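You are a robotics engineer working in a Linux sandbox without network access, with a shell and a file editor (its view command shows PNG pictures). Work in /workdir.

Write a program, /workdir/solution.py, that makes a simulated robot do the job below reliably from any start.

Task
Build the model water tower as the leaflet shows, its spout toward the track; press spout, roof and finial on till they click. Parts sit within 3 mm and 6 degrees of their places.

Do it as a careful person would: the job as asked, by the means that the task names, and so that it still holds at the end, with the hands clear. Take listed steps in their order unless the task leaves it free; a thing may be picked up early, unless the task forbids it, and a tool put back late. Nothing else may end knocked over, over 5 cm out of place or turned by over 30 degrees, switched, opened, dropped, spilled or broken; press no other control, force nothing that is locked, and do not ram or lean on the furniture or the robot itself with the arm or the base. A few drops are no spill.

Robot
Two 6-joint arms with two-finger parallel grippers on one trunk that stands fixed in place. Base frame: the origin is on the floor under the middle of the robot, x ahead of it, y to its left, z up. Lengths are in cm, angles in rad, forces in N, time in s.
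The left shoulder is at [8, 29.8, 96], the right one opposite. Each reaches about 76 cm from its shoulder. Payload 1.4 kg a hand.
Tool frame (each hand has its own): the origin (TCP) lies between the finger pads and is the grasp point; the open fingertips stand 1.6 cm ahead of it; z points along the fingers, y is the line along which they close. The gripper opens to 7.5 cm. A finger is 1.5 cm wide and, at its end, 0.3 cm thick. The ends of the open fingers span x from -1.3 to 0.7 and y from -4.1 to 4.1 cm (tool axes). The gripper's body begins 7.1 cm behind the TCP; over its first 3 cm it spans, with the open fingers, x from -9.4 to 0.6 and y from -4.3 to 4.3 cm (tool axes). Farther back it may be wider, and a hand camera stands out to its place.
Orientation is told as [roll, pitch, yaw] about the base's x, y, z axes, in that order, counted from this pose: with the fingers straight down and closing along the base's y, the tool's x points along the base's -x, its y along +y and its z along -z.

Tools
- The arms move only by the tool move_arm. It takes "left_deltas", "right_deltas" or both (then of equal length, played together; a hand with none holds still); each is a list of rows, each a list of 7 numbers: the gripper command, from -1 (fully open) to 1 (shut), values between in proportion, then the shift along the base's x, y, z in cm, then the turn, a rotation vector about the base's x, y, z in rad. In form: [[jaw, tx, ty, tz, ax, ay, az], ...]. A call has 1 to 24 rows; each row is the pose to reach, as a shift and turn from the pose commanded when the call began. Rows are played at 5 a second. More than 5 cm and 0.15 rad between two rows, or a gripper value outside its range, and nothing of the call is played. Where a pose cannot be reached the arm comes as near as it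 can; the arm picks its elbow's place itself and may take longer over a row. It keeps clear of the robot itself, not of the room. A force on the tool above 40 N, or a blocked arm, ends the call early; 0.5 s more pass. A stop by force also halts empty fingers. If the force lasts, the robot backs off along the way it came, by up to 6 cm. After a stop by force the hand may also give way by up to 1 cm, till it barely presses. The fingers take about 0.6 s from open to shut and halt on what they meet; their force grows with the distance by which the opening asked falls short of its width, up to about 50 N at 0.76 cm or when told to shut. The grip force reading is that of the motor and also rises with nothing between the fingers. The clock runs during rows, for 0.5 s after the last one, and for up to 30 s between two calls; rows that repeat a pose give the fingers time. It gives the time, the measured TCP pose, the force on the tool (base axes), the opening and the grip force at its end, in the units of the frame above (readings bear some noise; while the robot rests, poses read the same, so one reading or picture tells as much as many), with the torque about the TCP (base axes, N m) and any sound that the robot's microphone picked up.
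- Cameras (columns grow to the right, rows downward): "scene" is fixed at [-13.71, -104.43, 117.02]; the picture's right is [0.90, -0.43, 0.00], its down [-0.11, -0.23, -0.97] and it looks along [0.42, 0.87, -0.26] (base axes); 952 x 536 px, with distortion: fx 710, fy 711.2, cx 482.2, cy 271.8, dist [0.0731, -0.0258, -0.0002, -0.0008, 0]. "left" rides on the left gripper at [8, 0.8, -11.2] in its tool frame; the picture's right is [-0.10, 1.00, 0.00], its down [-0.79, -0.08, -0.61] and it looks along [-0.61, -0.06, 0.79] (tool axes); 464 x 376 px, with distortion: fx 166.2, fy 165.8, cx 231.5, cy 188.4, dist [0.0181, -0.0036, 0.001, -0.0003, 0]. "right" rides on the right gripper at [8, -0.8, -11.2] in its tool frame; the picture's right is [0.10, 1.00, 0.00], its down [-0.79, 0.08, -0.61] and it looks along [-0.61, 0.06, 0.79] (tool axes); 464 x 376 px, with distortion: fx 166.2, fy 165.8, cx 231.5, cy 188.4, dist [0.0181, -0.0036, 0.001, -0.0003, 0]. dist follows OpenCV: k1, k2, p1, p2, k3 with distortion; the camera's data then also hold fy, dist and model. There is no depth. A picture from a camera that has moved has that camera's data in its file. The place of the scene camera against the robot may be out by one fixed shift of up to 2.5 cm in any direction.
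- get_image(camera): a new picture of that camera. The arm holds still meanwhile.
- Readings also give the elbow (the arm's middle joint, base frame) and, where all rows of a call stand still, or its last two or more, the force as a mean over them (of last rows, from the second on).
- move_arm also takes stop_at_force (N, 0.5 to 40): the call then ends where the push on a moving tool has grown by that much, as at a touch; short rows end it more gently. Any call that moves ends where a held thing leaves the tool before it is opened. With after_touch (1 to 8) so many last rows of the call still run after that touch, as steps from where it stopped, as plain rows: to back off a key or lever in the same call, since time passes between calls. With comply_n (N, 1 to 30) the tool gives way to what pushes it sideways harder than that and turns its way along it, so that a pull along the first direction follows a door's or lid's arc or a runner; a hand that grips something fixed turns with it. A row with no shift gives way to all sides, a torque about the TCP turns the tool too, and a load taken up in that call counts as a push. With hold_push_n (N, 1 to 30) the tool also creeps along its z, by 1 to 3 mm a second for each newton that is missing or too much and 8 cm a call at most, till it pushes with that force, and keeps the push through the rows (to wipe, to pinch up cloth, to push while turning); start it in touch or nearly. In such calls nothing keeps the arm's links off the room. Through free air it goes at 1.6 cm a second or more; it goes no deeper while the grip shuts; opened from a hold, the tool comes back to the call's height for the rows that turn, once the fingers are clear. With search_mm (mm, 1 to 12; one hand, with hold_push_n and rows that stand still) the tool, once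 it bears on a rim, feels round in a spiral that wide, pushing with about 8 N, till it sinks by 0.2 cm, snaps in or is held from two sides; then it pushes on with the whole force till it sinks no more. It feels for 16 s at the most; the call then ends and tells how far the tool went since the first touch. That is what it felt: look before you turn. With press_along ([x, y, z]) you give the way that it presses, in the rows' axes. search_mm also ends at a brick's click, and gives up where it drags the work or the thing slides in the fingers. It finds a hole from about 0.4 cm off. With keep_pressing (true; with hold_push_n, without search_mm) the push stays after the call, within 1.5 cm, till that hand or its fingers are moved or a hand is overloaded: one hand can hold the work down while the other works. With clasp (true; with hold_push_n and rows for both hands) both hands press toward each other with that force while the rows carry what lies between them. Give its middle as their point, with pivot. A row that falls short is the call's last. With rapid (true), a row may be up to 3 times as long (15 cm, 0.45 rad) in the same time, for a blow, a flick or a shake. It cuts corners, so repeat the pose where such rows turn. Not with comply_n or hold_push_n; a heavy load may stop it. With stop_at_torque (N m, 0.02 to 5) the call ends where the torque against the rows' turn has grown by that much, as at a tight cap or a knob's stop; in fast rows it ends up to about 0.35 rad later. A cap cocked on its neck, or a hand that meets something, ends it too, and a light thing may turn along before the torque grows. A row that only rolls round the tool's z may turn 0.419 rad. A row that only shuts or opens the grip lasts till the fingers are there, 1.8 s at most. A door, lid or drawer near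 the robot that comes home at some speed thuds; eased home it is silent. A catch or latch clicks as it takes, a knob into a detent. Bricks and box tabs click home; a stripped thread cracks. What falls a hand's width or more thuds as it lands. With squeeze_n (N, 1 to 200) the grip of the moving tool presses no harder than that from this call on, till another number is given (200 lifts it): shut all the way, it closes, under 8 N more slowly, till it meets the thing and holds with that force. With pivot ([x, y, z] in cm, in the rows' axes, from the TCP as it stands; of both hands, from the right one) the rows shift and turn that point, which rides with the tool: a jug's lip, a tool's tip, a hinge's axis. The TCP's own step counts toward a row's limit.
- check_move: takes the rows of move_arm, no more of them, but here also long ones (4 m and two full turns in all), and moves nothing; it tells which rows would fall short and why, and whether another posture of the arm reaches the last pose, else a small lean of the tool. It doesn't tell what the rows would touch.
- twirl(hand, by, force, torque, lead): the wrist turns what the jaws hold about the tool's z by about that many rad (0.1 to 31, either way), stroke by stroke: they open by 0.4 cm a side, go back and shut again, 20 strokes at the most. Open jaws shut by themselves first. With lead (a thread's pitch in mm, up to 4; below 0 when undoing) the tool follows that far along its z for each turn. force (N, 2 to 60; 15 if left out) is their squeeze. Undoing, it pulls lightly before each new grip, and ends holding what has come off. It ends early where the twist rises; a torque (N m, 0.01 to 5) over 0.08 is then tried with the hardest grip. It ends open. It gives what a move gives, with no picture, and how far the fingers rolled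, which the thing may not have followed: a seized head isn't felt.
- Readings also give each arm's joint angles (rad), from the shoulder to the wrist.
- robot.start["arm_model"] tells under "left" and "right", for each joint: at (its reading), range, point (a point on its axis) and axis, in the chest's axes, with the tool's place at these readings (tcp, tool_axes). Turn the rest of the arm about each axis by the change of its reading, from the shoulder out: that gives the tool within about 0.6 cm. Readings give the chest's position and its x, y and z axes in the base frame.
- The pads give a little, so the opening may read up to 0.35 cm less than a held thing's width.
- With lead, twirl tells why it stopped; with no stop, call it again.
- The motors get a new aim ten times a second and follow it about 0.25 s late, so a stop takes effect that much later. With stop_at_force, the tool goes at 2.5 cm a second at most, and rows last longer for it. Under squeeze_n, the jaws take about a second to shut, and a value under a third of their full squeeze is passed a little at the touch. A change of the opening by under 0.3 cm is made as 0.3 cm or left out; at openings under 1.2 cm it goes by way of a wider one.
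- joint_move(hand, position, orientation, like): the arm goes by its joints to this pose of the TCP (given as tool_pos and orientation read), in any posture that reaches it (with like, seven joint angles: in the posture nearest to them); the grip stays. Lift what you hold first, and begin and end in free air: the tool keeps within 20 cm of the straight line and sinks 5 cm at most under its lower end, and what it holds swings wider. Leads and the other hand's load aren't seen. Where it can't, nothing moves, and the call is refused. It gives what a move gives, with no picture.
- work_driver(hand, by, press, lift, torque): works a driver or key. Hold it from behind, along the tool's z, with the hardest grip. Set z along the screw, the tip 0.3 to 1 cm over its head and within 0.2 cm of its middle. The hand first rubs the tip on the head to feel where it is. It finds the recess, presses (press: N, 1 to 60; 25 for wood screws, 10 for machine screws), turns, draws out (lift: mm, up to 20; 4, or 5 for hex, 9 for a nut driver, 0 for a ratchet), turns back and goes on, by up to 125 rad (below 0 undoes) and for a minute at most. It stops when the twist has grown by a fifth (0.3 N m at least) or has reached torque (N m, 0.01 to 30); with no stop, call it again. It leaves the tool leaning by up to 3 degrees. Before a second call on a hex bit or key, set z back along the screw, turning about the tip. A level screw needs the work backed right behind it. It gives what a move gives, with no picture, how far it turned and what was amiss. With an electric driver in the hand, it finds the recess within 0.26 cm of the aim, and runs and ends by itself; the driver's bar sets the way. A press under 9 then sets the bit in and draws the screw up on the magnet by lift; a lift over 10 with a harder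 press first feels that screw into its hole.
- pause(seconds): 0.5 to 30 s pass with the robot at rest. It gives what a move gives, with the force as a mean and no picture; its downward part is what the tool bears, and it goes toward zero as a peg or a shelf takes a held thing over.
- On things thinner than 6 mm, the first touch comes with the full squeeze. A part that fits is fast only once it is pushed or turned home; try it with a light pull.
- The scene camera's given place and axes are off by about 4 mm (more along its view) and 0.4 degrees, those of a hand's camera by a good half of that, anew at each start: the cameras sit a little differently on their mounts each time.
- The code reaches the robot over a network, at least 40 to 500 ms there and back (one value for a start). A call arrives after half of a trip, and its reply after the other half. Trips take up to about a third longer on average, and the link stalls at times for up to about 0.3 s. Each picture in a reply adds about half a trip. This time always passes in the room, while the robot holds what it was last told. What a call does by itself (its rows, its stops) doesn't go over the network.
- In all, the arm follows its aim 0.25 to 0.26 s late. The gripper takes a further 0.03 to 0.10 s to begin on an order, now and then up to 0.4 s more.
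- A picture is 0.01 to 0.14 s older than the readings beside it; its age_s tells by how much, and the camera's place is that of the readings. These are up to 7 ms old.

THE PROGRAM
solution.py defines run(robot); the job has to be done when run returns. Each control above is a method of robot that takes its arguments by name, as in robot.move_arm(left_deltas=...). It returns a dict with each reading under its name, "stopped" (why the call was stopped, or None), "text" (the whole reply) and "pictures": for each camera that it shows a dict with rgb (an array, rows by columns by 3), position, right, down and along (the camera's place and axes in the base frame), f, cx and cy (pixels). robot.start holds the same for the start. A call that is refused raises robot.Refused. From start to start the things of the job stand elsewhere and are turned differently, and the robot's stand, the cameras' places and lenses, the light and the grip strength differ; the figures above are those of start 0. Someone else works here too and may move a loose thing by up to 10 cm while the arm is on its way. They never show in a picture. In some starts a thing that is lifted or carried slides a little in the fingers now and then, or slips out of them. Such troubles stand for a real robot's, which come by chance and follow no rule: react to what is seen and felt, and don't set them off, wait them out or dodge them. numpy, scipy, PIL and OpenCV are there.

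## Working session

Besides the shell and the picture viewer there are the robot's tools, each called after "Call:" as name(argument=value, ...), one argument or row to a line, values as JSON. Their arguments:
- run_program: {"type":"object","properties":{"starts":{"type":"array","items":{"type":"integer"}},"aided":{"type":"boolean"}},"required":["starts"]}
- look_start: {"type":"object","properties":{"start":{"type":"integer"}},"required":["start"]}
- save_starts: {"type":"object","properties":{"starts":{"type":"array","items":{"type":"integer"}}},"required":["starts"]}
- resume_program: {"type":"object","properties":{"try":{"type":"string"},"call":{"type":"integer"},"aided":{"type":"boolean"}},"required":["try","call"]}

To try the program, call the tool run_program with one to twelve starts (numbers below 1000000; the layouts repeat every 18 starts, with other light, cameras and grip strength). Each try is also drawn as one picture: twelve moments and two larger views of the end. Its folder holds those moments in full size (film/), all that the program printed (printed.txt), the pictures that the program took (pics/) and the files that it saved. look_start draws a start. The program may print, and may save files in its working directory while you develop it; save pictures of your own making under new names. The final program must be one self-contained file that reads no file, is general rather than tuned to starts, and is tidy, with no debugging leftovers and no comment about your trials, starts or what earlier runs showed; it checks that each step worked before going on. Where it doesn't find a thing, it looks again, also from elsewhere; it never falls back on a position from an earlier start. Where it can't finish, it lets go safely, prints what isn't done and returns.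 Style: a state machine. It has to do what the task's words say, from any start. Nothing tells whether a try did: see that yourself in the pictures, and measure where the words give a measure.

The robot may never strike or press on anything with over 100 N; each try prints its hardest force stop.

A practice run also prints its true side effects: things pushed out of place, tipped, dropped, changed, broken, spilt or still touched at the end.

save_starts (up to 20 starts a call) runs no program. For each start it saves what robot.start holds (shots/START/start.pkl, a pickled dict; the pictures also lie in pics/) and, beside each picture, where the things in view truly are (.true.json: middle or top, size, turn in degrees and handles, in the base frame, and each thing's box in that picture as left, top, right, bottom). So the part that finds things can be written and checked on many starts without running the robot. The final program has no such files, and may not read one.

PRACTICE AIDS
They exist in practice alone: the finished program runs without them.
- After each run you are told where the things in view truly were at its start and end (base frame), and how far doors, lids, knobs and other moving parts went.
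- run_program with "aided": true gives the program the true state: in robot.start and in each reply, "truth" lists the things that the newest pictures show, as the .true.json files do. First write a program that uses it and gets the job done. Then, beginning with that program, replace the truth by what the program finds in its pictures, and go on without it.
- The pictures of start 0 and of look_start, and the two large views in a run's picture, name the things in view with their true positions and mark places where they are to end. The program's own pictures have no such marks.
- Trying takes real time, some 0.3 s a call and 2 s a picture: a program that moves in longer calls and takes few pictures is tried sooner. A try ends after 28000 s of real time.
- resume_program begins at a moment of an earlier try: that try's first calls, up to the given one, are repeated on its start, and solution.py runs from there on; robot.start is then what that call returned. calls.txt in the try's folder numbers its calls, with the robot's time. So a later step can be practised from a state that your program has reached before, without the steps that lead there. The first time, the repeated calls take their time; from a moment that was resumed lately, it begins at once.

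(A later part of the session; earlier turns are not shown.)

```bash
cd /workdir; cat src/a_geom.py src/b_shape.py
```

```text
import math

import cv2
import numpy as np

# ----------------------------------------------------------------------------
# Rigid motions (4 x 4 matrices, cm and rad)
# ----------------------------------------------------------------------------
X, Y, Z = np.eye(3)
HAND_DOWN = np.diag([-1.0, 1.0, -1.0])


def unit(v):
    v = np.asarray(v, float)
    return v / np.maximum(np.linalg.norm(v, axis=-1, keepdims=True), 1e-12)


def norm(v):
    return float(np.linalg.norm(v))


def wrap(a):
    return (a + np.pi) % (2 * np.pi) - np.pi


def rot(v):
    return cv2.Rodrigues(np.asarray(v, float))[0]


def rotvec(R):
    w = 0.5 * np.array([R[2, 1] - R[1, 2], R[0, 2] - R[2, 0], R[1, 0] - R[0, 1]])
    s, c = norm(w), 0.5 * (R[0, 0] + R[1, 1] + R[2, 2] - 1)
    if s > 1e-4:
        return w * (math.atan2(s, c) / s)
    return w if c > 0 else cv2.Rodrigues(np.array(R))[0].ravel()


def pose(R=None, p=(0, 0, 0)):
    T = np.eye(4)
    if R is not None:
        T[:3, :3] = R
    T[:3, 3] = p
    return T


def inv(T):
    return pose(T[:3, :3].T, -T[:3, :3].T @ T[:3, 3])


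def apply(T, pts):
    return np.asarray(pts, float) @ T[:3, :3].T + T[:3, 3]


def shifted(T, d):
    return pose(T[:3, :3], T[:3, 3] + d)


def nudged(T, d):
    """T shifted by d[:3] and turned about its own origin by d[3:], both in the parent's axes."""
    return pose(rot(d[3:6]) @ T[:3, :3], T[:3, 3] + d[:3])


def gap(A, B):
    """The nudge that takes A to B."""
    return np.r_[B[:3, 3] - A[:3, 3], rotvec(B[:3, :3] @ A[:3, :3].T)]


def carry(r):
    """The matrix that turns a nudge about some point into the same nudge about that point plus r."""
    A = np.eye(6)
    A[:3, 3:] = [[0, r[2], -r[1]], [-r[2], 0, r[0]], [r[1], -r[0], 0]]
    return A


def turned(R):
    """The matrix that carries a nudge from the axes R into their parent's."""
    return np.kron(np.eye(2), R)


def spread(shift, turn):
    """The covariance of a nudge with these standard deviations (one number, or one for each axis)."""
    return np.diag(np.r_[np.broadcast_to(shift, 3), np.broadcast_to(turn, 3)] ** 2.0)


def between(A, B, s):
    return nudged(A, s * gap(A, B))


def yaw_of(T):
    return math.atan2(T[1, 0], T[0, 0])


def angle(a, b):
    return math.acos(float(np.clip(unit(a) @ unit(b), -1, 1)))


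def turn_onto(a, b):
    """The shortest rotation that takes direction a to direction b."""
    axis = np.cross(unit(a), unit(b))
    if norm(axis) < 1e-9:
        axis = np.cross(a, X if abs(unit(a)[0]) < 0.9 else Y)
    return rot(unit(axis) * angle(a, b))


def tool_axes(closing, fingers):
    y, z = unit(closing), unit(fingers)
    return np.column_stack([np.cross(y, z), y, z])


def from_rpy(rpy):
    return rot(Z * rpy[2]) @ rot(Y * rpy[1]) @ rot(X * rpy[0]) @ HAND_DOWN


def to_rpy(R):
    M = R @ HAND_DOWN
    return [math.atan2(M[2, 1], M[2, 2]), -math.asin(float(np.clip(M[2, 0], -1, 1))),
            math.atan2(M[1, 0], M[0, 0])]


# ----------------------------------------------------------------------------
# Arm kinematics: base turn, three parallel pitch joints, wrist yaw, wrist roll
# ----------------------------------------------------------------------------
REAL_JOINTS = [0, 1, 3, 4, 5, 6]


class Kinematics:
    def __init__(self, model, chest):
        self.at = np.array(model["at"])[REAL_JOINTS]
        self.limits = np.array(model["range"])[REAL_JOINTS]
        self.points = apply(chest, np.array(model["point"])[REAL_JOINTS])
        self.axes = unit(np.array(model["axis"])[REAL_JOINTS] @ chest[:3, :3].T)
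        u, _, vt = np.linalg.svd(np.array(model["tool_axes"]).T)
        self.tool = chest @ pose(u @ vt, model["tcp"])
        p, a = self.points, self.axes
        wrist = p[5] + a[5] * ((p[4] - p[5]) @ a[5])
        self.wrist_in_tool = apply(inv(self.tool), wrist)
        out = unit(np.cross(a[1], Z))
        self.azimuth = math.atan2(out[1], out[0])
        flat = [np.array([(v - p[0]) @ out, v[2]]) for v in (p[1], p[2], p[3], wrist)]
        self.shoulder = flat[0]
        self.lengths = [norm(flat[i + 1] - flat[i]) for i in range(3)]
        self.slopes = [math.atan2(*(flat[i + 1] - flat[i])[::-1]) for i in range(3)]
        self.turn_sense = np.sign(a[0, 2])
        hand = unit(wrist - p[3])
        self.yaw_sense = np.sign(a[4] @ np.cross(hand, a[1]))
        along = a[5] * np.sign(a[5] @ self.tool[:3, 2])
        self.roll_sense = np.sign(a[5] @ along)
        self.yaw_at = math.asin(along @ a[1])
        across = self.tool[:3, :3].T @ np.cross(hand, a[1])
        self.roll_at = math.atan2(across[1], across[0])

    def chain(self, q):
        """The joints' points and axes, and the tool's pose, at the joint angles q."""
        T = np.eye(4)
        points, axes = np.zeros((6, 3)), np.zeros((6, 3))
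        for i in range(6):
            points[i], axes[i] = apply(T, self.points[i]), T[:3, :3] @ self.axes[i]
            R = rot(self.axes[i] * (q[i] - self.at[i]))
            T = T @ pose(R, self.points[i] - R @ self.points[i])
        return points, axes, T @ self.tool

    def forward(self, q):
        return self.chain(q)[2]

    def inverse(self, T):
        """The joint angles for the tool pose (or poses) T with the elbow up; NaN beyond reach."""
        R = T[..., :3, :3]
        w, along = R @ self.wrist_in_tool + T[..., :3, 3], R[..., 2]
        dx, dy = w[..., 0] - self.points[0, 0], w[..., 1] - self.points[0, 1]
        azimuth = np.arctan2(dy, dx)
        ca, sa = np.cos(azimuth), np.sin(azimuth)
        slope = np.arctan2(along[..., 2], along[..., 0] * ca + along[..., 1] * sa)
        slope = slope - 2 * np.pi * (slope > np.pi / 2)
        cs, ss = np.cos(slope), np.sin(slope)
        a, b, c = self.lengths
        r, h = np.hypot(dx, dy) - c * cs - self.shoulder[0], w[..., 2] - c * ss - self.shoulder[1]
        d = np.hypot(r, h)
        d = np.where((abs(a - b) + 5 < d) & (d < a + b), d, np.nan)
        upper = np.arctan2(h, r) + np.arccos((a * a + d * d - b * b) / (2 * a * d))
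        fore = upper - np.arccos((d * d - a * a - b * b) / (2 * a * b))
        pitch = [self.slopes[0] - upper, self.slopes[1] - fore, self.slopes[2] - slope]
        across = np.einsum("...i,...ij->...j", np.stack([-ss * ca, -ss * sa, cs], -1), R)
        yaw = np.arcsin(np.clip(along[..., 1] * ca - along[..., 0] * sa, -1, 1))
        roll = np.arctan2(across[..., 1], across[..., 0])
        return wrap(self.at + np.stack([self.turn_sense * (azimuth - self.azimuth), pitch[0], pitch[1] - pitch[0],
                                        pitch[2] - pitch[1], self.yaw_sense * (yaw - self.yaw_at),
                                        -self.roll_sense * (roll - self.roll_at)], -1))

    def slack(self, q):
        """How far (rad) the joints keep from their limits and from a stretched elbow or a folded wrist."""
        room = np.minimum(q - self.limits[:, 0], self.limits[:, 1] - q)
        return np.nan_to_num((room - [0, 0, 0.25, 0, 0.2, 0]).min(-1), nan=-1.0)
from a_geom import *
from scipy.spatial import ConvexHull

# ----------------------------------------------------------------------------
# Shapes: unions of convex solids, with the edges that a camera can see
# ----------------------------------------------------------------------------
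SIDES = 16


def ring(r, z, n=SIDES):
    a = np.arange(n) * 2 * np.pi / n
    return np.column_stack([r * np.cos(a), r * np.sin(a), np.full(n, float(z))])


def corners(lo, hi):
    return np.array([[x, y, z] for x in (lo[0], hi[0]) for y in (lo[1], hi[1]) for z in (lo[2], hi[2])], float)


class Shape:
    def __init__(self, step):
        self.step = step
        self.faces, self.colours, self.hulls, self.flanks = [], [], [], []
        self.points, self.tangents, self.weights = [np.zeros((0, 3))], [np.zeros((0, 3))], [np.zeros(0)]

    def line(self, a, b, weight=1.0):
        n = max(1, round(norm(b - a) / self.step))
        margin = min(0.1, 0.12 / norm(b - a))
        s = margin + (1 - 2 * margin) * (np.arange(n) + 0.5) / n
        self.points.append(a + np.outer(s, b - a))
        self.tangents.append(np.tile(unit(b - a), (n, 1)))
        self.weights.append(np.full(n, weight))

    def circle(self, r, z, T, weight=1.0):
        p = ring(r, z, max(8, round(2 * np.pi * r / self.step)))
        self.points.append(apply(T, p))
        self.tangents.append(unit(np.cross(Z, p)) @ T[:3, :3].T)
        self.weights.append(np.full(len(p), weight))

    def solid(self, vertices, colour, weight=1.0):
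        hull = ConvexHull(vertices)
        planes = hull.equations
        self.faces.append(planes[np.unique(planes.round(3) + 0.0, axis=0, return_index=True)[1]])
        self.colours.append(colour)
        self.hulls.append(np.asarray(vertices, float)[hull.vertices])
        for i, others in enumerate(hull.neighbors if weight else []):
            for j in others[others > i]:
                if planes[i, :3] @ planes[j, :3] < 0.95:
                    self.line(*hull.points[np.intersect1d(hull.simplices[i], hull.simplices[j])], weight)
        return self

    def box(self, x, y, z, colour, weight=1.0):
        """A box; each span is a pair, or a width about zero."""
        spans = [s if np.ndim(s) else (-s / 2, s / 2) for s in (x, y, z)]
        return self.solid(corners(*zip(*spans)), colour, weight)

    def lathe(self, profile, colour, T=np.eye(4), weight=1.0, rims=True):
        """A convex body of revolution about T's z axis from (radius, height) pairs."""
        self.solid(apply(T, np.vstack([ring(r, z) for r, z in profile])), colour, 0)
        if weight:
            self.flanks += [(T, a, b, weight) for a, b in zip(profile, profile[1:])]
            for r, z in profile:
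                if rims and r > 0.15:
                    self.circle(r, z, T, weight)
        return self

    def rod(self, a, b, r, colour, weight=1.0):
        a, b = np.array(a, float), np.array(b, float)
        return self.lathe([(r, 0), (r, norm(b - a))], colour, pose(turn_onto(Z, b - a), a), weight, False)

    def patch(self, outline, colour, weight=1.0):
        """A level area of another colour: a print, or the dark mouth of a pocket."""
        outline = np.array(outline, float)
        self.solid(np.vstack([outline + 0.004 * Z, outline - 0.02 * Z]), colour, 0)
        for a, b in zip(outline, np.roll(outline, 1, axis=0)):
            self.line(a, b, weight)
        return self

    def pocket(self, x, y, z, wide, long, colour, weight=1.0):
        return self.patch([[x + i * wide / 2, y + j * long / 2, z] for i, j in ((-1, -1), (1, -1), (1, 1), (-1, 1))],
                          colour, weight)

    def bore(self, x, y, z, r, colour, weight=1.0):
        T = pose(None, [x, y, z])
        self.solid(apply(T, np.vstack([ring(r, -0.004), ring(r, 0.004)])), colour, 0)
        self.circle(r, 0, T, weight)
        return self

    def done(self):
        self.points, self.tangents = np.vstack(self.points), np.vstack(self.tangents)
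        self.weights = np.concatenate(self.weights)
        self.planes = np.vstack(self.faces)
        self.owner = np.repeat(np.arange(len(self.faces)), [len(f) for f in self.faces])
        self.first = np.searchsorted(self.owner, np.arange(len(self.faces)))
        self.colours = np.array(self.colours, float)
        self.vertices = np.vstack(self.hulls)
        self.low, self.high = self.vertices.min(0), self.vertices.max(0)
        self.centre = (self.low + self.high) / 2
        self.radius = float(np.linalg.norm(self.vertices - self.centre, axis=1).max())
        return self

    def skin(self, spacing):
        """Points spread over the surface about that far apart, the corners among them."""
        points = [self.vertices]
        for vertices in self.hulls:
            for a, b, c in vertices[ConvexHull(vertices).simplices]:
                n = math.ceil(2 * max(norm(b - a), norm(c - a), norm(c - b)) / spacing)
                i, j = np.nonzero(np.add.outer(np.arange(n + 1), np.arange(n + 1)) <= n)
                points.append(a + np.outer(i / n, b - a) + np.outer(j / n, c - a))
        points = np.vstack(points)
        points = points[self.distance(np.eye(4), points) > -0.03]
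        return points[np.unique(np.floor(points / spacing), axis=0, return_index=True)[1]]

    def outline(self, eye):
        """Edge points, their tangents and weights, with the flanks of round solids as seen from eye."""
        points, tangents, weights = [self.points], [self.tangents], [self.weights]
        for T, (r0, z0), (r1, z1), weight in self.flanks:
            e = (eye - T[:3, 3]) @ T[:3, :3]
            c = (r0 + (r1 - r0) * (e[2] - z0) / (z1 - z0)) / max(math.hypot(e[0], e[1]), 1e-6)
            if abs(c) < 0.97:
                n = max(1, round(math.hypot(z1 - z0, r1 - r0) / self.step))
                for side in (-1, 1):
                    phi = math.atan2(e[1], e[0]) + side * math.acos(c)
                    a, b = (apply(T, [r * math.cos(phi), r * math.sin(phi), z]) for r, z in ((r0, z0), (r1, z1)))
                    points.append(a + np.outer((np.arange(n) + 0.5) / n, b - a))
                    tangents.append(np.tile(unit(b - a), (n, 1)))
                    weights.append(np.full(n, weight))
        return np.vstack(points), np.vstack(tangents), np.concatenate(weights)

    def cast(self, T, eye, rays, grow=0.0):
        """Where unit rays from eye first meet the shape at the pose T: distance, colour and normal."""
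        depth, colour, normal = np.full(len(rays), np.inf), np.zeros((len(rays), 3)), np.zeros((len(rays), 3))
        to = apply(T, self.centre) - eye
        ahead, reach = rays @ to, self.radius + 2 * grow
        near = np.flatnonzero((to @ to - ahead ** 2 < reach ** 2) & (ahead > -reach))
        if len(near):
            normals = self.planes[:, :3] @ T[:3, :3].T
            height = normals @ (eye - T[:3, 3]) + self.planes[:, 3] - grow
            slope = (normals @ rays[near].T).astype(np.float32)
            slope[np.abs(slope) < 1e-7] = 1e-7
            t = -height[:, None].astype(np.float32) / slope
            enter = np.where(slope < 0, t, -np.inf)
            t_in = np.maximum.reduceat(enter, self.first)
            t_out = np.minimum.reduceat(np.where(slope > 0, t, np.inf), self.first)
            t_in[(t_in > t_out) | (t_in < 0)] = np.inf
            which = t_in.argmin(0)
            depth[near], colour[near] = t_in.min(0), self.colours[which]
            normal[near] = normals[np.where(self.owner[:, None] == which, enter, -np.inf).argmax(0)]
        return depth, colour, normal

    def distance(self, T, points):
        """A lower bound of each point's distance from the shape at the pose T; below zero inside."""
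        local = (points - T[:3, 3]) @ T[:3, :3]
        d = np.linalg.norm(np.maximum(np.maximum(self.low - local, local - self.high), 0), axis=1)
        near = np.flatnonzero(d < 2 + 0.3 * self.radius)
        if len(near):
            height = self.planes[:, :3] @ local[near].T + self.planes[:, 3:]
            inner = np.maximum.reduceat(height, self.first).min(0)
            d[near] = np.where(d[near] > 0, np.maximum(d[near], inner), inner)
        return d
```

```bash
cd /workdir; cat src/c_view.py src/d_parts.py
```

```text
from b_shape import *

# ----------------------------------------------------------------------------
# Pictures, and the fit of a shape's edges to them
# ----------------------------------------------------------------------------
TABLE_Z = 72.0
TABLE_GREY = np.array([150.0, 150.0, 150.0])


def lookup(image, uv, how=cv2.INTER_LINEAR):
    flat = uv.reshape(-1, 2).astype(np.float32)
    grid = np.pad(flat, ((0, -len(flat) % 256 or 256), (0, 0))).reshape(-1, 256, 2)
    out = cv2.remap(image, grid, None, how, borderMode=cv2.BORDER_REPLICATE)
    return out.reshape((-1,) + image.shape[2:])[:len(flat)].reshape(uv.shape[:-1] + image.shape[2:])


class View:
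    """One picture with its lens. T is the camera's pose; its axes are right, down and along."""

    def __init__(self, picture):
        self.rgb = np.asarray(picture["rgb"], np.float32)[..., :3]
        self.size = np.array(self.rgb.shape[1::-1])
        self.focal = np.array([picture["f"], picture.get("fy", picture["f"])], float)
        self.middle = np.array([picture["cx"], picture["cy"]], float) - 0.45
        self.dist = np.array(picture.get("dist", np.zeros(5)), float)
        u, _, vt = np.linalg.svd(np.column_stack([picture[k] for k in ("right", "down", "along")]))
        self.T = pose(u @ vt, picture["position"])
        self.smooth = cv2.GaussianBlur(self.rgb, (0, 0), 0.5)
        self.du = cv2.Scharr(self.smooth, -1, 1, 0) / 32
        self.dv = cv2.Scharr(self.smooth, -1, 0, 1) / 32
        self.grain = max(0.35, 1.1 * float(np.median(np.abs(self.du.mean(2)))))

    def bend(self, xy):
        k1, k2, p1, p2, k3 = self.dist
        x, y = xy[..., 0], xy[..., 1]
        r2 = np.minimum(x * x + y * y, 5.0)
        k = 1 + r2 * (k1 + r2 * (k2 + r2 * k3))
        return np.stack([x * k + 2 * p1 * x * y + p2 * (r2 + 2 * x * x),
                         y * k + 2 * p2 * x * y + p1 * (r2 + 2 * y * y)], -1)

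    def project(self, points):
        c = (points - self.T[:3, 3]) @ self.T[:3, :3]
        depth = np.maximum(c[..., 2:], 0.05)
        return self.bend(np.clip(c[..., :2] / depth, -9, 9)) * self.focal + self.middle

    def rays(self, uv):
        goal = (np.asarray(uv, float) - self.middle) / self.focal
        xy = goal.copy()
        for _ in range(4):
            xy += goal - self.bend(xy)
        return unit(np.concatenate([xy, np.ones(xy.shape[:-1] + (1,))], -1)) @ self.T[:3, :3].T

    def on_level(self, uv, z):
        rays = self.rays(uv)
        return self.T[:3, 3] + rays * ((z - self.T[2, 3]) / np.minimum(rays[..., 2:], -1e-3))

    def inside(self, uv, border=3):
        return ((uv > border) & (uv < self.size - 1 - border)).all(-1)

    def pixel_rates(self, points, normals):
        """How many pixels each point's picture moves along its 2-D normal for a shift of 1 cm."""
        uv = self.project(points)
        return np.stack([((self.project(points + 0.01 * a) - uv) * normals).sum(-1) for a in (X, Y, Z)], -1) / 0.01


def cast_scene(scene, eye, rays):
    """The first hit of each ray among (shape, pose) pairs, the table or the walls."""
    down = rays[:, 2] < -0.25
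    depth = np.where(down, (TABLE_Z - 0.6 - eye[2]) / np.minimum(rays[:, 2], -0.25), 500.0)
    colour = np.where(down[:, None], TABLE_GREY, np.nan)
    normal = np.tile(Z, (len(rays), 1))
    for shape, T in scene:
        d, c, n = shape.cast(T, eye, rays)
        first = d < depth
        depth[first], colour[first], normal[first] = d[first], c[first], n[first]
    return depth, colour, normal


def shaded(colour, normal):
    return colour * (0.62 + 0.38 * np.maximum(normal[:, 2:], -0.4))


class Edges:
    """The edges of a shape that a view should show, with the step in colour expected across each."""

    def __init__(self, view, shape, T, scene=(), blockers=()):
        eye = view.T[:3, 3]
        local, tangents, weights = shape.outline(apply(inv(T), eye))
        points = apply(T, local)
        uv = view.project(points)
        along = (view.project(points + 0.02 * tangents @ T[:3, :3].T) - uv) / 0.02
        reach = np.linalg.norm(points - eye, axis=1)
        spacing = np.linalg.norm(along, axis=1)
        keep = view.inside(uv) & (spacing > 0.2 * view.focal[0] / reach) & (reach > 2.5)
        rays = unit(points - eye)
        slack = 0.06 + 0.004 * reach
        keep[keep] = shape.cast(T, eye, rays[keep])[0] > (reach - slack)[keep]
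        self.possible = float((weights * np.minimum(1, spacing * shape.step / 2.5))[keep].sum())
        for other, at in scene:
            keep[keep] = other.cast(at, eye, rays[keep])[0] > (reach - slack - 0.1)[keep]
        for other, at, grow in blockers:
            keep[keep] = other.cast(at, eye, rays[keep], grow)[0] > (reach - slack - 1.6 * grow)[keep]
        normals = unit(along[keep] @ [[0, 1], [-1, 0]])
        everything = [(shape, T)] + list(scene) + [b[:2] for b in blockers]
        sides = np.vstack([uv[keep] + 0.7 * normals, uv[keep] - 0.7 * normals])
        depth, colour, facing = cast_scene(everything, eye, view.rays(sides))
        n = len(normals)
        lit = shaded(colour, facing)
        step, level = lit[:n] - lit[n:], (lit[:n] + lit[n:]).mean(1) / 2
        same = (colour[:n] == colour[n:]).all(1)
        crease = (facing[:n] * facing[n:]).sum(1) < 0.8
        real = ~same | crease | (np.abs(depth[:n] - depth[n:]) > 1.0)
        strength = np.nan_to_num(np.linalg.norm(step, axis=1) / (1.73 * level))
        self.sure = np.clip((strength - 0.2) / 0.25, 0, 1)[real] * np.where(same, 0.8, 1.0)[real]
        self.step = unit(np.nan_to_num(step))[real]
        hue = np.nan_to_num(unit(colour[:n]) - unit(colour[n:]))[real]
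        self.hue = unit(hue) * np.clip(np.linalg.norm(hue, axis=1, keepdims=True) / 0.12 - 0.3, 0, 1)
        self.local, self.uv, self.normals = local[keep][real], uv[keep][real], normals[real]
        self.weights = ((weights * np.minimum(1, spacing * shape.step / 2.5))[keep] * np.where(same, 0.4, 1.0))[real]
        self.view, self.shape = view, shape

    def response(self, uv):
        """How much the picture looks like each edge at the pixels uv (edge by candidate by 2), in grey levels."""
        view, n = self.view, self.normals[:, None]
        du, dv = lookup(view.du, uv, cv2.INTER_CUBIC), lookup(view.dv, uv, cv2.INTER_CUBIC)
        across = du * n[..., :1] + dv * n[..., 1:]
        askew = np.linalg.norm(dv * n[..., :1] - du * n[..., 1:], axis=-1)
        size = np.linalg.norm(across, axis=-1)
        signed = (across * self.step[:, None]).sum(-1)
        tone = unit(lookup(view.smooth, uv))
        tint = ((across - tone * (across * tone).sum(-1, keepdims=True)) * self.hue[:, None]).sum(-1)
        sure = self.sure[:, None]
        value = sure * np.maximum(signed, 0.15 * size) + (1 - sure) * size + 1.5 * tint
        return np.maximum(value, 0) * size ** 2 / (size ** 2 + 2 * askew ** 2 + 1e-6) / 1.73

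    def profiles(self, T, span):
        """Along each edge's normal: the offsets, the response there, and the offsets' rates for a nudge of T."""
        points = apply(T, self.local)
        uv = self.view.project(points)
        offsets = np.arange(-span, span + 0.01, 0.5)
        where = uv[:, None] + offsets[:, None] * self.normals[:, None]
        response = self.response(where) * self.view.inside(where, 1)
        rates = self.view.pixel_rates(points, self.normals)
        return offsets, response, np.hstack([rates, np.cross(points - T[:3, 3], rates)])

    def peaks(self, offsets, response):
        """The response's summits: their offsets (to a fraction of a pixel) and how clear each is (0 to 1)."""
        left, mid, right = response[:, :-2], response[:, 1:-1], response[:, 2:]
        top = (mid >= left) & (mid > right)
        fine = offsets[1:-1] + 0.25 * (left - right) / np.minimum(left + right - 2 * mid, -1e-6) * top
        clear = mid ** 2 / (mid ** 2 + (3.0 * self.view.grain + 1.0) ** 2)
        return fine, top * clear * np.sqrt(mid / (response.max(1, keepdims=True) + 1e-6)) ** 0.5


def search_pose(edges, T, cov, rng, tries=1500):
    """The pose within the spread cov whose edges agree best with the picture, by sampling and narrowing."""
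    root = np.linalg.cholesky(cov + 1e-12 * np.eye(6))
    rates = edges.profiles(T, 1)[2] @ root
    spread = float(np.percentile(np.linalg.norm(rates, axis=1), 80))
    if spread < 0.7:
        return T
    offsets, response, _ = edges.profiles(T, min(30, math.ceil(3 * spread + 2)))
    clear = edges.peaks(offsets, response)[1].astype(np.float32)
    pick = rng.permutation(len(clear))[:250]
    clear, rates, weights = clear[pick], rates[pick], edges.weights[pick] / edges.weights[pick].sum()
    rows, best = np.arange(len(pick))[:, None], rng.normal(size=(tries, 6)) * 1.2
    best[0] = 0
    width = max(0.7, spread / 4)
    while True:
        reach = int(4 * width) + 1
        kernel = np.exp(-0.5 * (np.arange(-reach, reach + 1) / (2 * width)) ** 2)
        padded = np.pad(clear, ((0, 0), (reach, reach)))
        table = np.max([k * padded[:, i:i + clear.shape[1]] for i, k in enumerate(kernel)], axis=0)
        table = np.pad(table - table.mean(1, keepdims=True), ((0, 0), (1, 1)))
        step = np.linalg.cholesky(np.linalg.inv(np.eye(6) * 2 + (rates.T * weights) @ rates * 3 / width ** 2))
        for _ in range(3):
            index = np.clip(np.rint((rates @ best.T - offsets[0]) * 2).astype(int), 0, table.shape[1] - 1)
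            score = weights @ table[rows, index] - 0.004 * (best ** 2).sum(1)
            elite = best[np.argsort(-score)[:tries // 12]]
            best = np.vstack([elite] + [elite + rng.normal(size=elite.shape) @ step.T for _ in range(7)])
        if width <= 0.7:
            return nudged(T, root @ best[0])
        width = max(0.7, width / 1.8)


class Fit:
    """A shape's pose fitted to one view, starting from the pose prior with the spread cov.

    info and pull give the picture's own evidence about a nudge d of T: 0.5 d' info d - pull' d is its cost.
    match is the share of the visible edges that were found, seen the share of the edges that nothing hides.
    """

    def __init__(self, view, shape, prior, cov, scene, blockers, rng, start=None):
        self.T, self.match, self.seen, self.count = prior if start is None else start, 0.0, 0.0, 0.0
        edges = Edges(view, shape, self.T, scene, blockers)
        if len(edges.uv) < 8:
            return
        if start is None:
            self.T = search_pose(edges, prior, cov, rng)
        hold = np.linalg.inv(cov + 1e-12 * np.eye(6))
        for widths in ((1.5, 1.0), (0.8, 0.6, 0.5, 0.5)):
            if np.abs(view.project(apply(self.T, edges.local)) - edges.uv).max() > 0.7:
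                edges = Edges(view, shape, self.T, scene, blockers)
            if len(edges.uv) < 8:
                return
            offsets, response, rates = edges.profiles(self.T, 4)
            fine, clear = edges.peaks(offsets, response)
            rows, d, away = np.arange(len(fine)), np.zeros(6), gap(prior, self.T)
            for width in np.repeat(widths, 2):
                trust = clear / (1 + ((fine - (rates @ d)[:, None]) / width) ** 2 / 2) ** 2
                chosen = trust.argmax(1)
                found, w = fine[rows, chosen], trust[rows, chosen] * edges.weights / 0.4 ** 2
                self.info = (rates.T * w) @ rates
                d = np.linalg.solve(self.info + hold, rates.T @ (w * found) - hold @ away)
            self.T, self.miss = nudged(self.T, d), found - rates @ d
        self.pull = rates.T @ (w * self.miss)
        self.edges, self.trust = edges, trust[rows, chosen]
        self.count = float(edges.weights.sum())
        self.match = float(edges.weights @ self.trust) / self.count
        self.seen = self.count / max(edges.possible, 1e-6)
        self.surprise = float(gap(prior, self.T) @ hold @ gap(prior, self.T))
from c_view import *
from functools import lru_cache

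# ----------------------------------------------------------------------------
# The kit. A part's frame has its origin under its middle and z up as it is built in;
# the footing's lies on its top under the tower, with the track toward -y.
# ----------------------------------------------------------------------------
CONCRETE, SHADOW, BALLAST = (205, 195, 170), (55, 52, 45), (140, 125, 105)
BOARD, PINE, BROWN = (200, 150, 95), (240, 205, 145), (80, 52, 42)
CREAM, DECK, RED = (235, 225, 180), (165, 135, 100), (165, 65, 55)
SLATE, WHITE, BLACK, STEEL = (110, 112, 120), (245, 240, 230), (48, 46, 48), (205, 205, 205)


def at(x=0.0, y=0.0, z=0.0, yaw=0.0):
    return pose(rot(Z * yaw), [x, y, z])


def footing_shape():
    s = Shape(0.3).box(15.0, (-9.8, 6.2), (-1.97, 0), CONCRETE)
    s.pocket(0, -7.62, 0, 14.9, 4.24, BALLAST, 0).line(np.array([-7.4, -5.5, 0]), np.array([7.4, -5.5, 0]))
    for y, wide, long in ((-2.1, 5.26, 0.86), (2.1, 5.26, 0.86), (0, 2.06, 2.06), (3.7, 2.06, 0.86)):
        s.pocket(0, y, 0, wide, long, SHADOW)
    return s.done()


def trestle_rack_shape():
    s = Shape(0.6).box(19.0, 22.0, (0, 0.6), BOARD)
    return s.box((-8.5, -0.5), 18.0, (0.6, 1.6), PINE).box((3, 8), (3, 7), (0.6, 1.6), PINE).done()


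def tank_rack_shape():
    s = Shape(0.6).box(19.0, 22.0, (0, 0.6), BOARD)
    for y in (-8.5, -3.0):
        s.box((-7.8, -3.2), (y - 0.3, y + 0.3), (0.6, 1.6), PINE)
    return s.lathe([(0.25, 0.6), (0.25, 1.5)], STEEL, at(1.9, -3.9), 0).done()


def leaflet_shape():
    sheet = [[x, y, z] for x in (-21, 21) for y, z in ((0, 0.15), (0.25, 0), (17.0, 26.5), (17.25, 26.35))]
    return Shape(1.0).solid(np.array(sheet), WHITE).done()


def casing_shape():
    return Shape(0.25).box(2.0, 2.0, (0, 6.9), CREAM).done()


def bent_shape():
    s = Shape(0.25).box(5.2, 0.8, (0, 1.25), BROWN).box(5.2, 0.8, (6.33, 6.93), BROWN)
    s.box(0.54, 0.8, (1.25, 6.33), BROWN)
    for side in (-1, 1):
        s.box((2.1 * side - 0.27, 2.1 * side + 0.27), 0.8, (1.25, 6.33), BROWN)
        s.lathe([(0.19, 6.93), (0.19, 7.55)], BROWN, at(2.0 * side))
        s.rod([2.1 * side, 0, 1.25], [-2.1 * side, 0, 6.4], 0.1, BROWN, 0)
    return s.done()


def platform_shape():
    s = Shape(0.25).box(5.8, (-4.6, 3.1), (0, 0.78), DECK).lathe([(0.5, 0.78), (0.5, 1.5)], DECK)
    s.box(0.44, (-4.12, -3.68), (0.78, 1.65), BLACK)
    for x, y in ((-2, -2.1), (-2, 2.1), (2, -2.1), (2, 2.1)):
        s.bore(x, y, 0.78, 0.25, SHADOW)
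    return s.done()


def spout_shape():
    s = Shape(0.2).box(1.15, 1.15, (0, 3.0), BLACK)
    s.rod([0, -0.5, 1.31], [0, -3.09, 2.95], 0.16, STEEL, 0.5)
    return s.rod([0, -3.09, 2.95], [0, -3.5, 2.5], 0.16, STEEL, 0.5).done()


def tank_shape():
    return Shape(0.25).lathe([(2.8, 0), (2.8, 4.96)], RED).bore(0, 0, 4.96, 2.49, (80, 32, 28)).done()


def roof_shape():
    s = Shape(0.25).lathe([(2.4, 0), (2.4, 0.7)], SLATE).lathe([(2.95, 0.7), (2.95, 1.48), (0.35, 3.04)], SLATE)
    return s.lathe([(0.3, 3.04), (0.3, 3.5)], SLATE).done()


def finial_shape():
    s = Shape(0.15).lathe([(0.65, 0), (0.65, 1.22)], WHITE)
    return s.lathe([(0.23, 1.22), (0.44, 1.8), (0.05, 2.36)], WHITE, rims=False).done()


def ladder_shape():
    s = Shape(0.3).box(2.0, 0.8, (0, 1.0), STEEL)
    for side in (-1, 1):
        s.box((0.75 * side - 0.125, 0.75 * side + 0.125), 0.3, (1.0, 12.8), STEEL)
    return s.done()


class Part:
    """A kind of thing: its shape, the turns about z that leave it the same, and where it can be pinched.

    A pinch is a point, the axis along which the fingers close (None: any level one) and the width there.
    """

    def __init__(self, name, shape, folds=1, pinches=()):
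        self.name, self.shape, self.pinches = name, shape, pinches
        self.round = folds > 4
        self.twins = [at(yaw=2 * np.pi * i / folds) for i in range(folds)]
        self.skin = shape.skin(min(0.6, shape.radius / 4)) if pinches else None


ROUND = 24
FOOTING = Part("footing", footing_shape())
TRESTLE_RACK = Part("trestle rack", trestle_rack_shape())
TANK_RACK = Part("tank rack", tank_rack_shape())
LEAFLET = Part("leaflet", leaflet_shape())
CASING = Part("frost casing", casing_shape(), 4, [((0, 0, z), axis, 2.0) for z in (5.7, 3.9) for axis in (X, Y)])
BENT = Part("bent", bent_shape(), 2, [((0, 0, 6.6), X, 5.2), ((0, 0, 6.45), Y, 0.8), ((0, 0, 4.0), X, 4.74)])
PLATFORM = Part("platform", platform_shape(), 1, [((0, y, 0.5), X, 5.8) for y in (-0.6, 0.9, -2.0)])
SPOUT = Part("spout", spout_shape(), 1, [((0, 0, 2.3), X, 1.15), ((0, 0, 2.55), Y, 1.15)])
TANK = Part("tank", tank_shape(), ROUND, [((0, 0, 3.8), None, 5.6)])
ROOF = Part("roof", roof_shape(), ROUND, [((0, 0, 1.15), None, 5.9)])
FINIAL = Part("finial", finial_shape(), ROUND, [((0, 0, 0.8), None, 1.3)])
LADDER = Part("ladder", ladder_shape(), 2, [((0, 0, z), X, 1.75) for z in (11.8, 9.0, 6.0)])

# ----------------------------------------------------------------------------
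# The gripper, in the tool's frame
# ----------------------------------------------------------------------------
OPEN = 7.5
GRIPPER_GREY = (52, 52, 55)
FINGER_SECTIONS = [(1.51, -0.56, 0.0, 0.26), (-1.14, -2.78, 0.04, 0.735), (-2.85, -4.65, 0.15, 1.45),
                   (-4.6, -9.3, 0.3, 3.2), (-6.0, -9.3, 0.3, 3.2)]  # z, back x, inner y, outer y


def add_finger(shape, side, width):
    cuts = [np.array([[x, side * (width / 2 + y), z] for y in (inner, outer) for x in (0.62, back)])
            for z, back, inner, outer in FINGER_SECTIONS]
    for a, b in zip(cuts, cuts[1:]):
        shape.solid(np.vstack([a, b]), GRIPPER_GREY, 0)
    for a, b in zip(cuts[:2], cuts[1:3]):
        shape.line(a[1], b[1])
        shape.line(a[2], b[2])
    shape.line(cuts[0][0], cuts[0][1])
    shape.line(cuts[0][0], cuts[0][2])
    return shape


def add_palm(shape):
    shape.box((-9.4, 0.7), 8.8, (-8.2, -4.7), GRIPPER_GREY, 0)
    return shape.lathe([(2.8, -20), (2.8, -8.2)], GRIPPER_GREY, at(-4.4), 0)


def add_camera(shape):
    return shape.box((-2, 8), 1.6, (-12.2, -11.2), GRIPPER_GREY, 0).box((7.6, 9.9), 3.2, (-12.9, -10.6), GRIPPER_GREY, 0)


@lru_cache(maxsize=200)
def hand_shape(width, camera=False):
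    shape = add_palm(add_finger(add_finger(Shape(0.25), 1, width), -1, width))
    return (add_camera(shape) if camera else shape).done()


def hand_skin():
    """Points on the shut gripper, the side (-1, 0, 1) that each moves to as it opens, and a radius for each."""
    finger = add_finger(Shape(1), 1, 0).done()
    fine, coarse = finger.skin(0.45), finger.skin(1.5)
    one = np.vstack([fine[fine[:, 2] > -1.5], coarse[coarse[:, 2] <= -1.5]])
    palm = add_camera(add_palm(Shape(1))).done().skin(2.2)
    points = np.vstack([one, one * [1, -1, 1], palm])
    sides = np.repeat([1, -1, 0], [len(one), len(one), len(palm)])
    return points, sides, np.interp(-points[:, 2], [-1.5, 1.5, 5, 10], [0.05, 0.1, 0.4, 0.6])


HAND_POINTS, HAND_SIDES, HAND_RADII = hand_skin()
```

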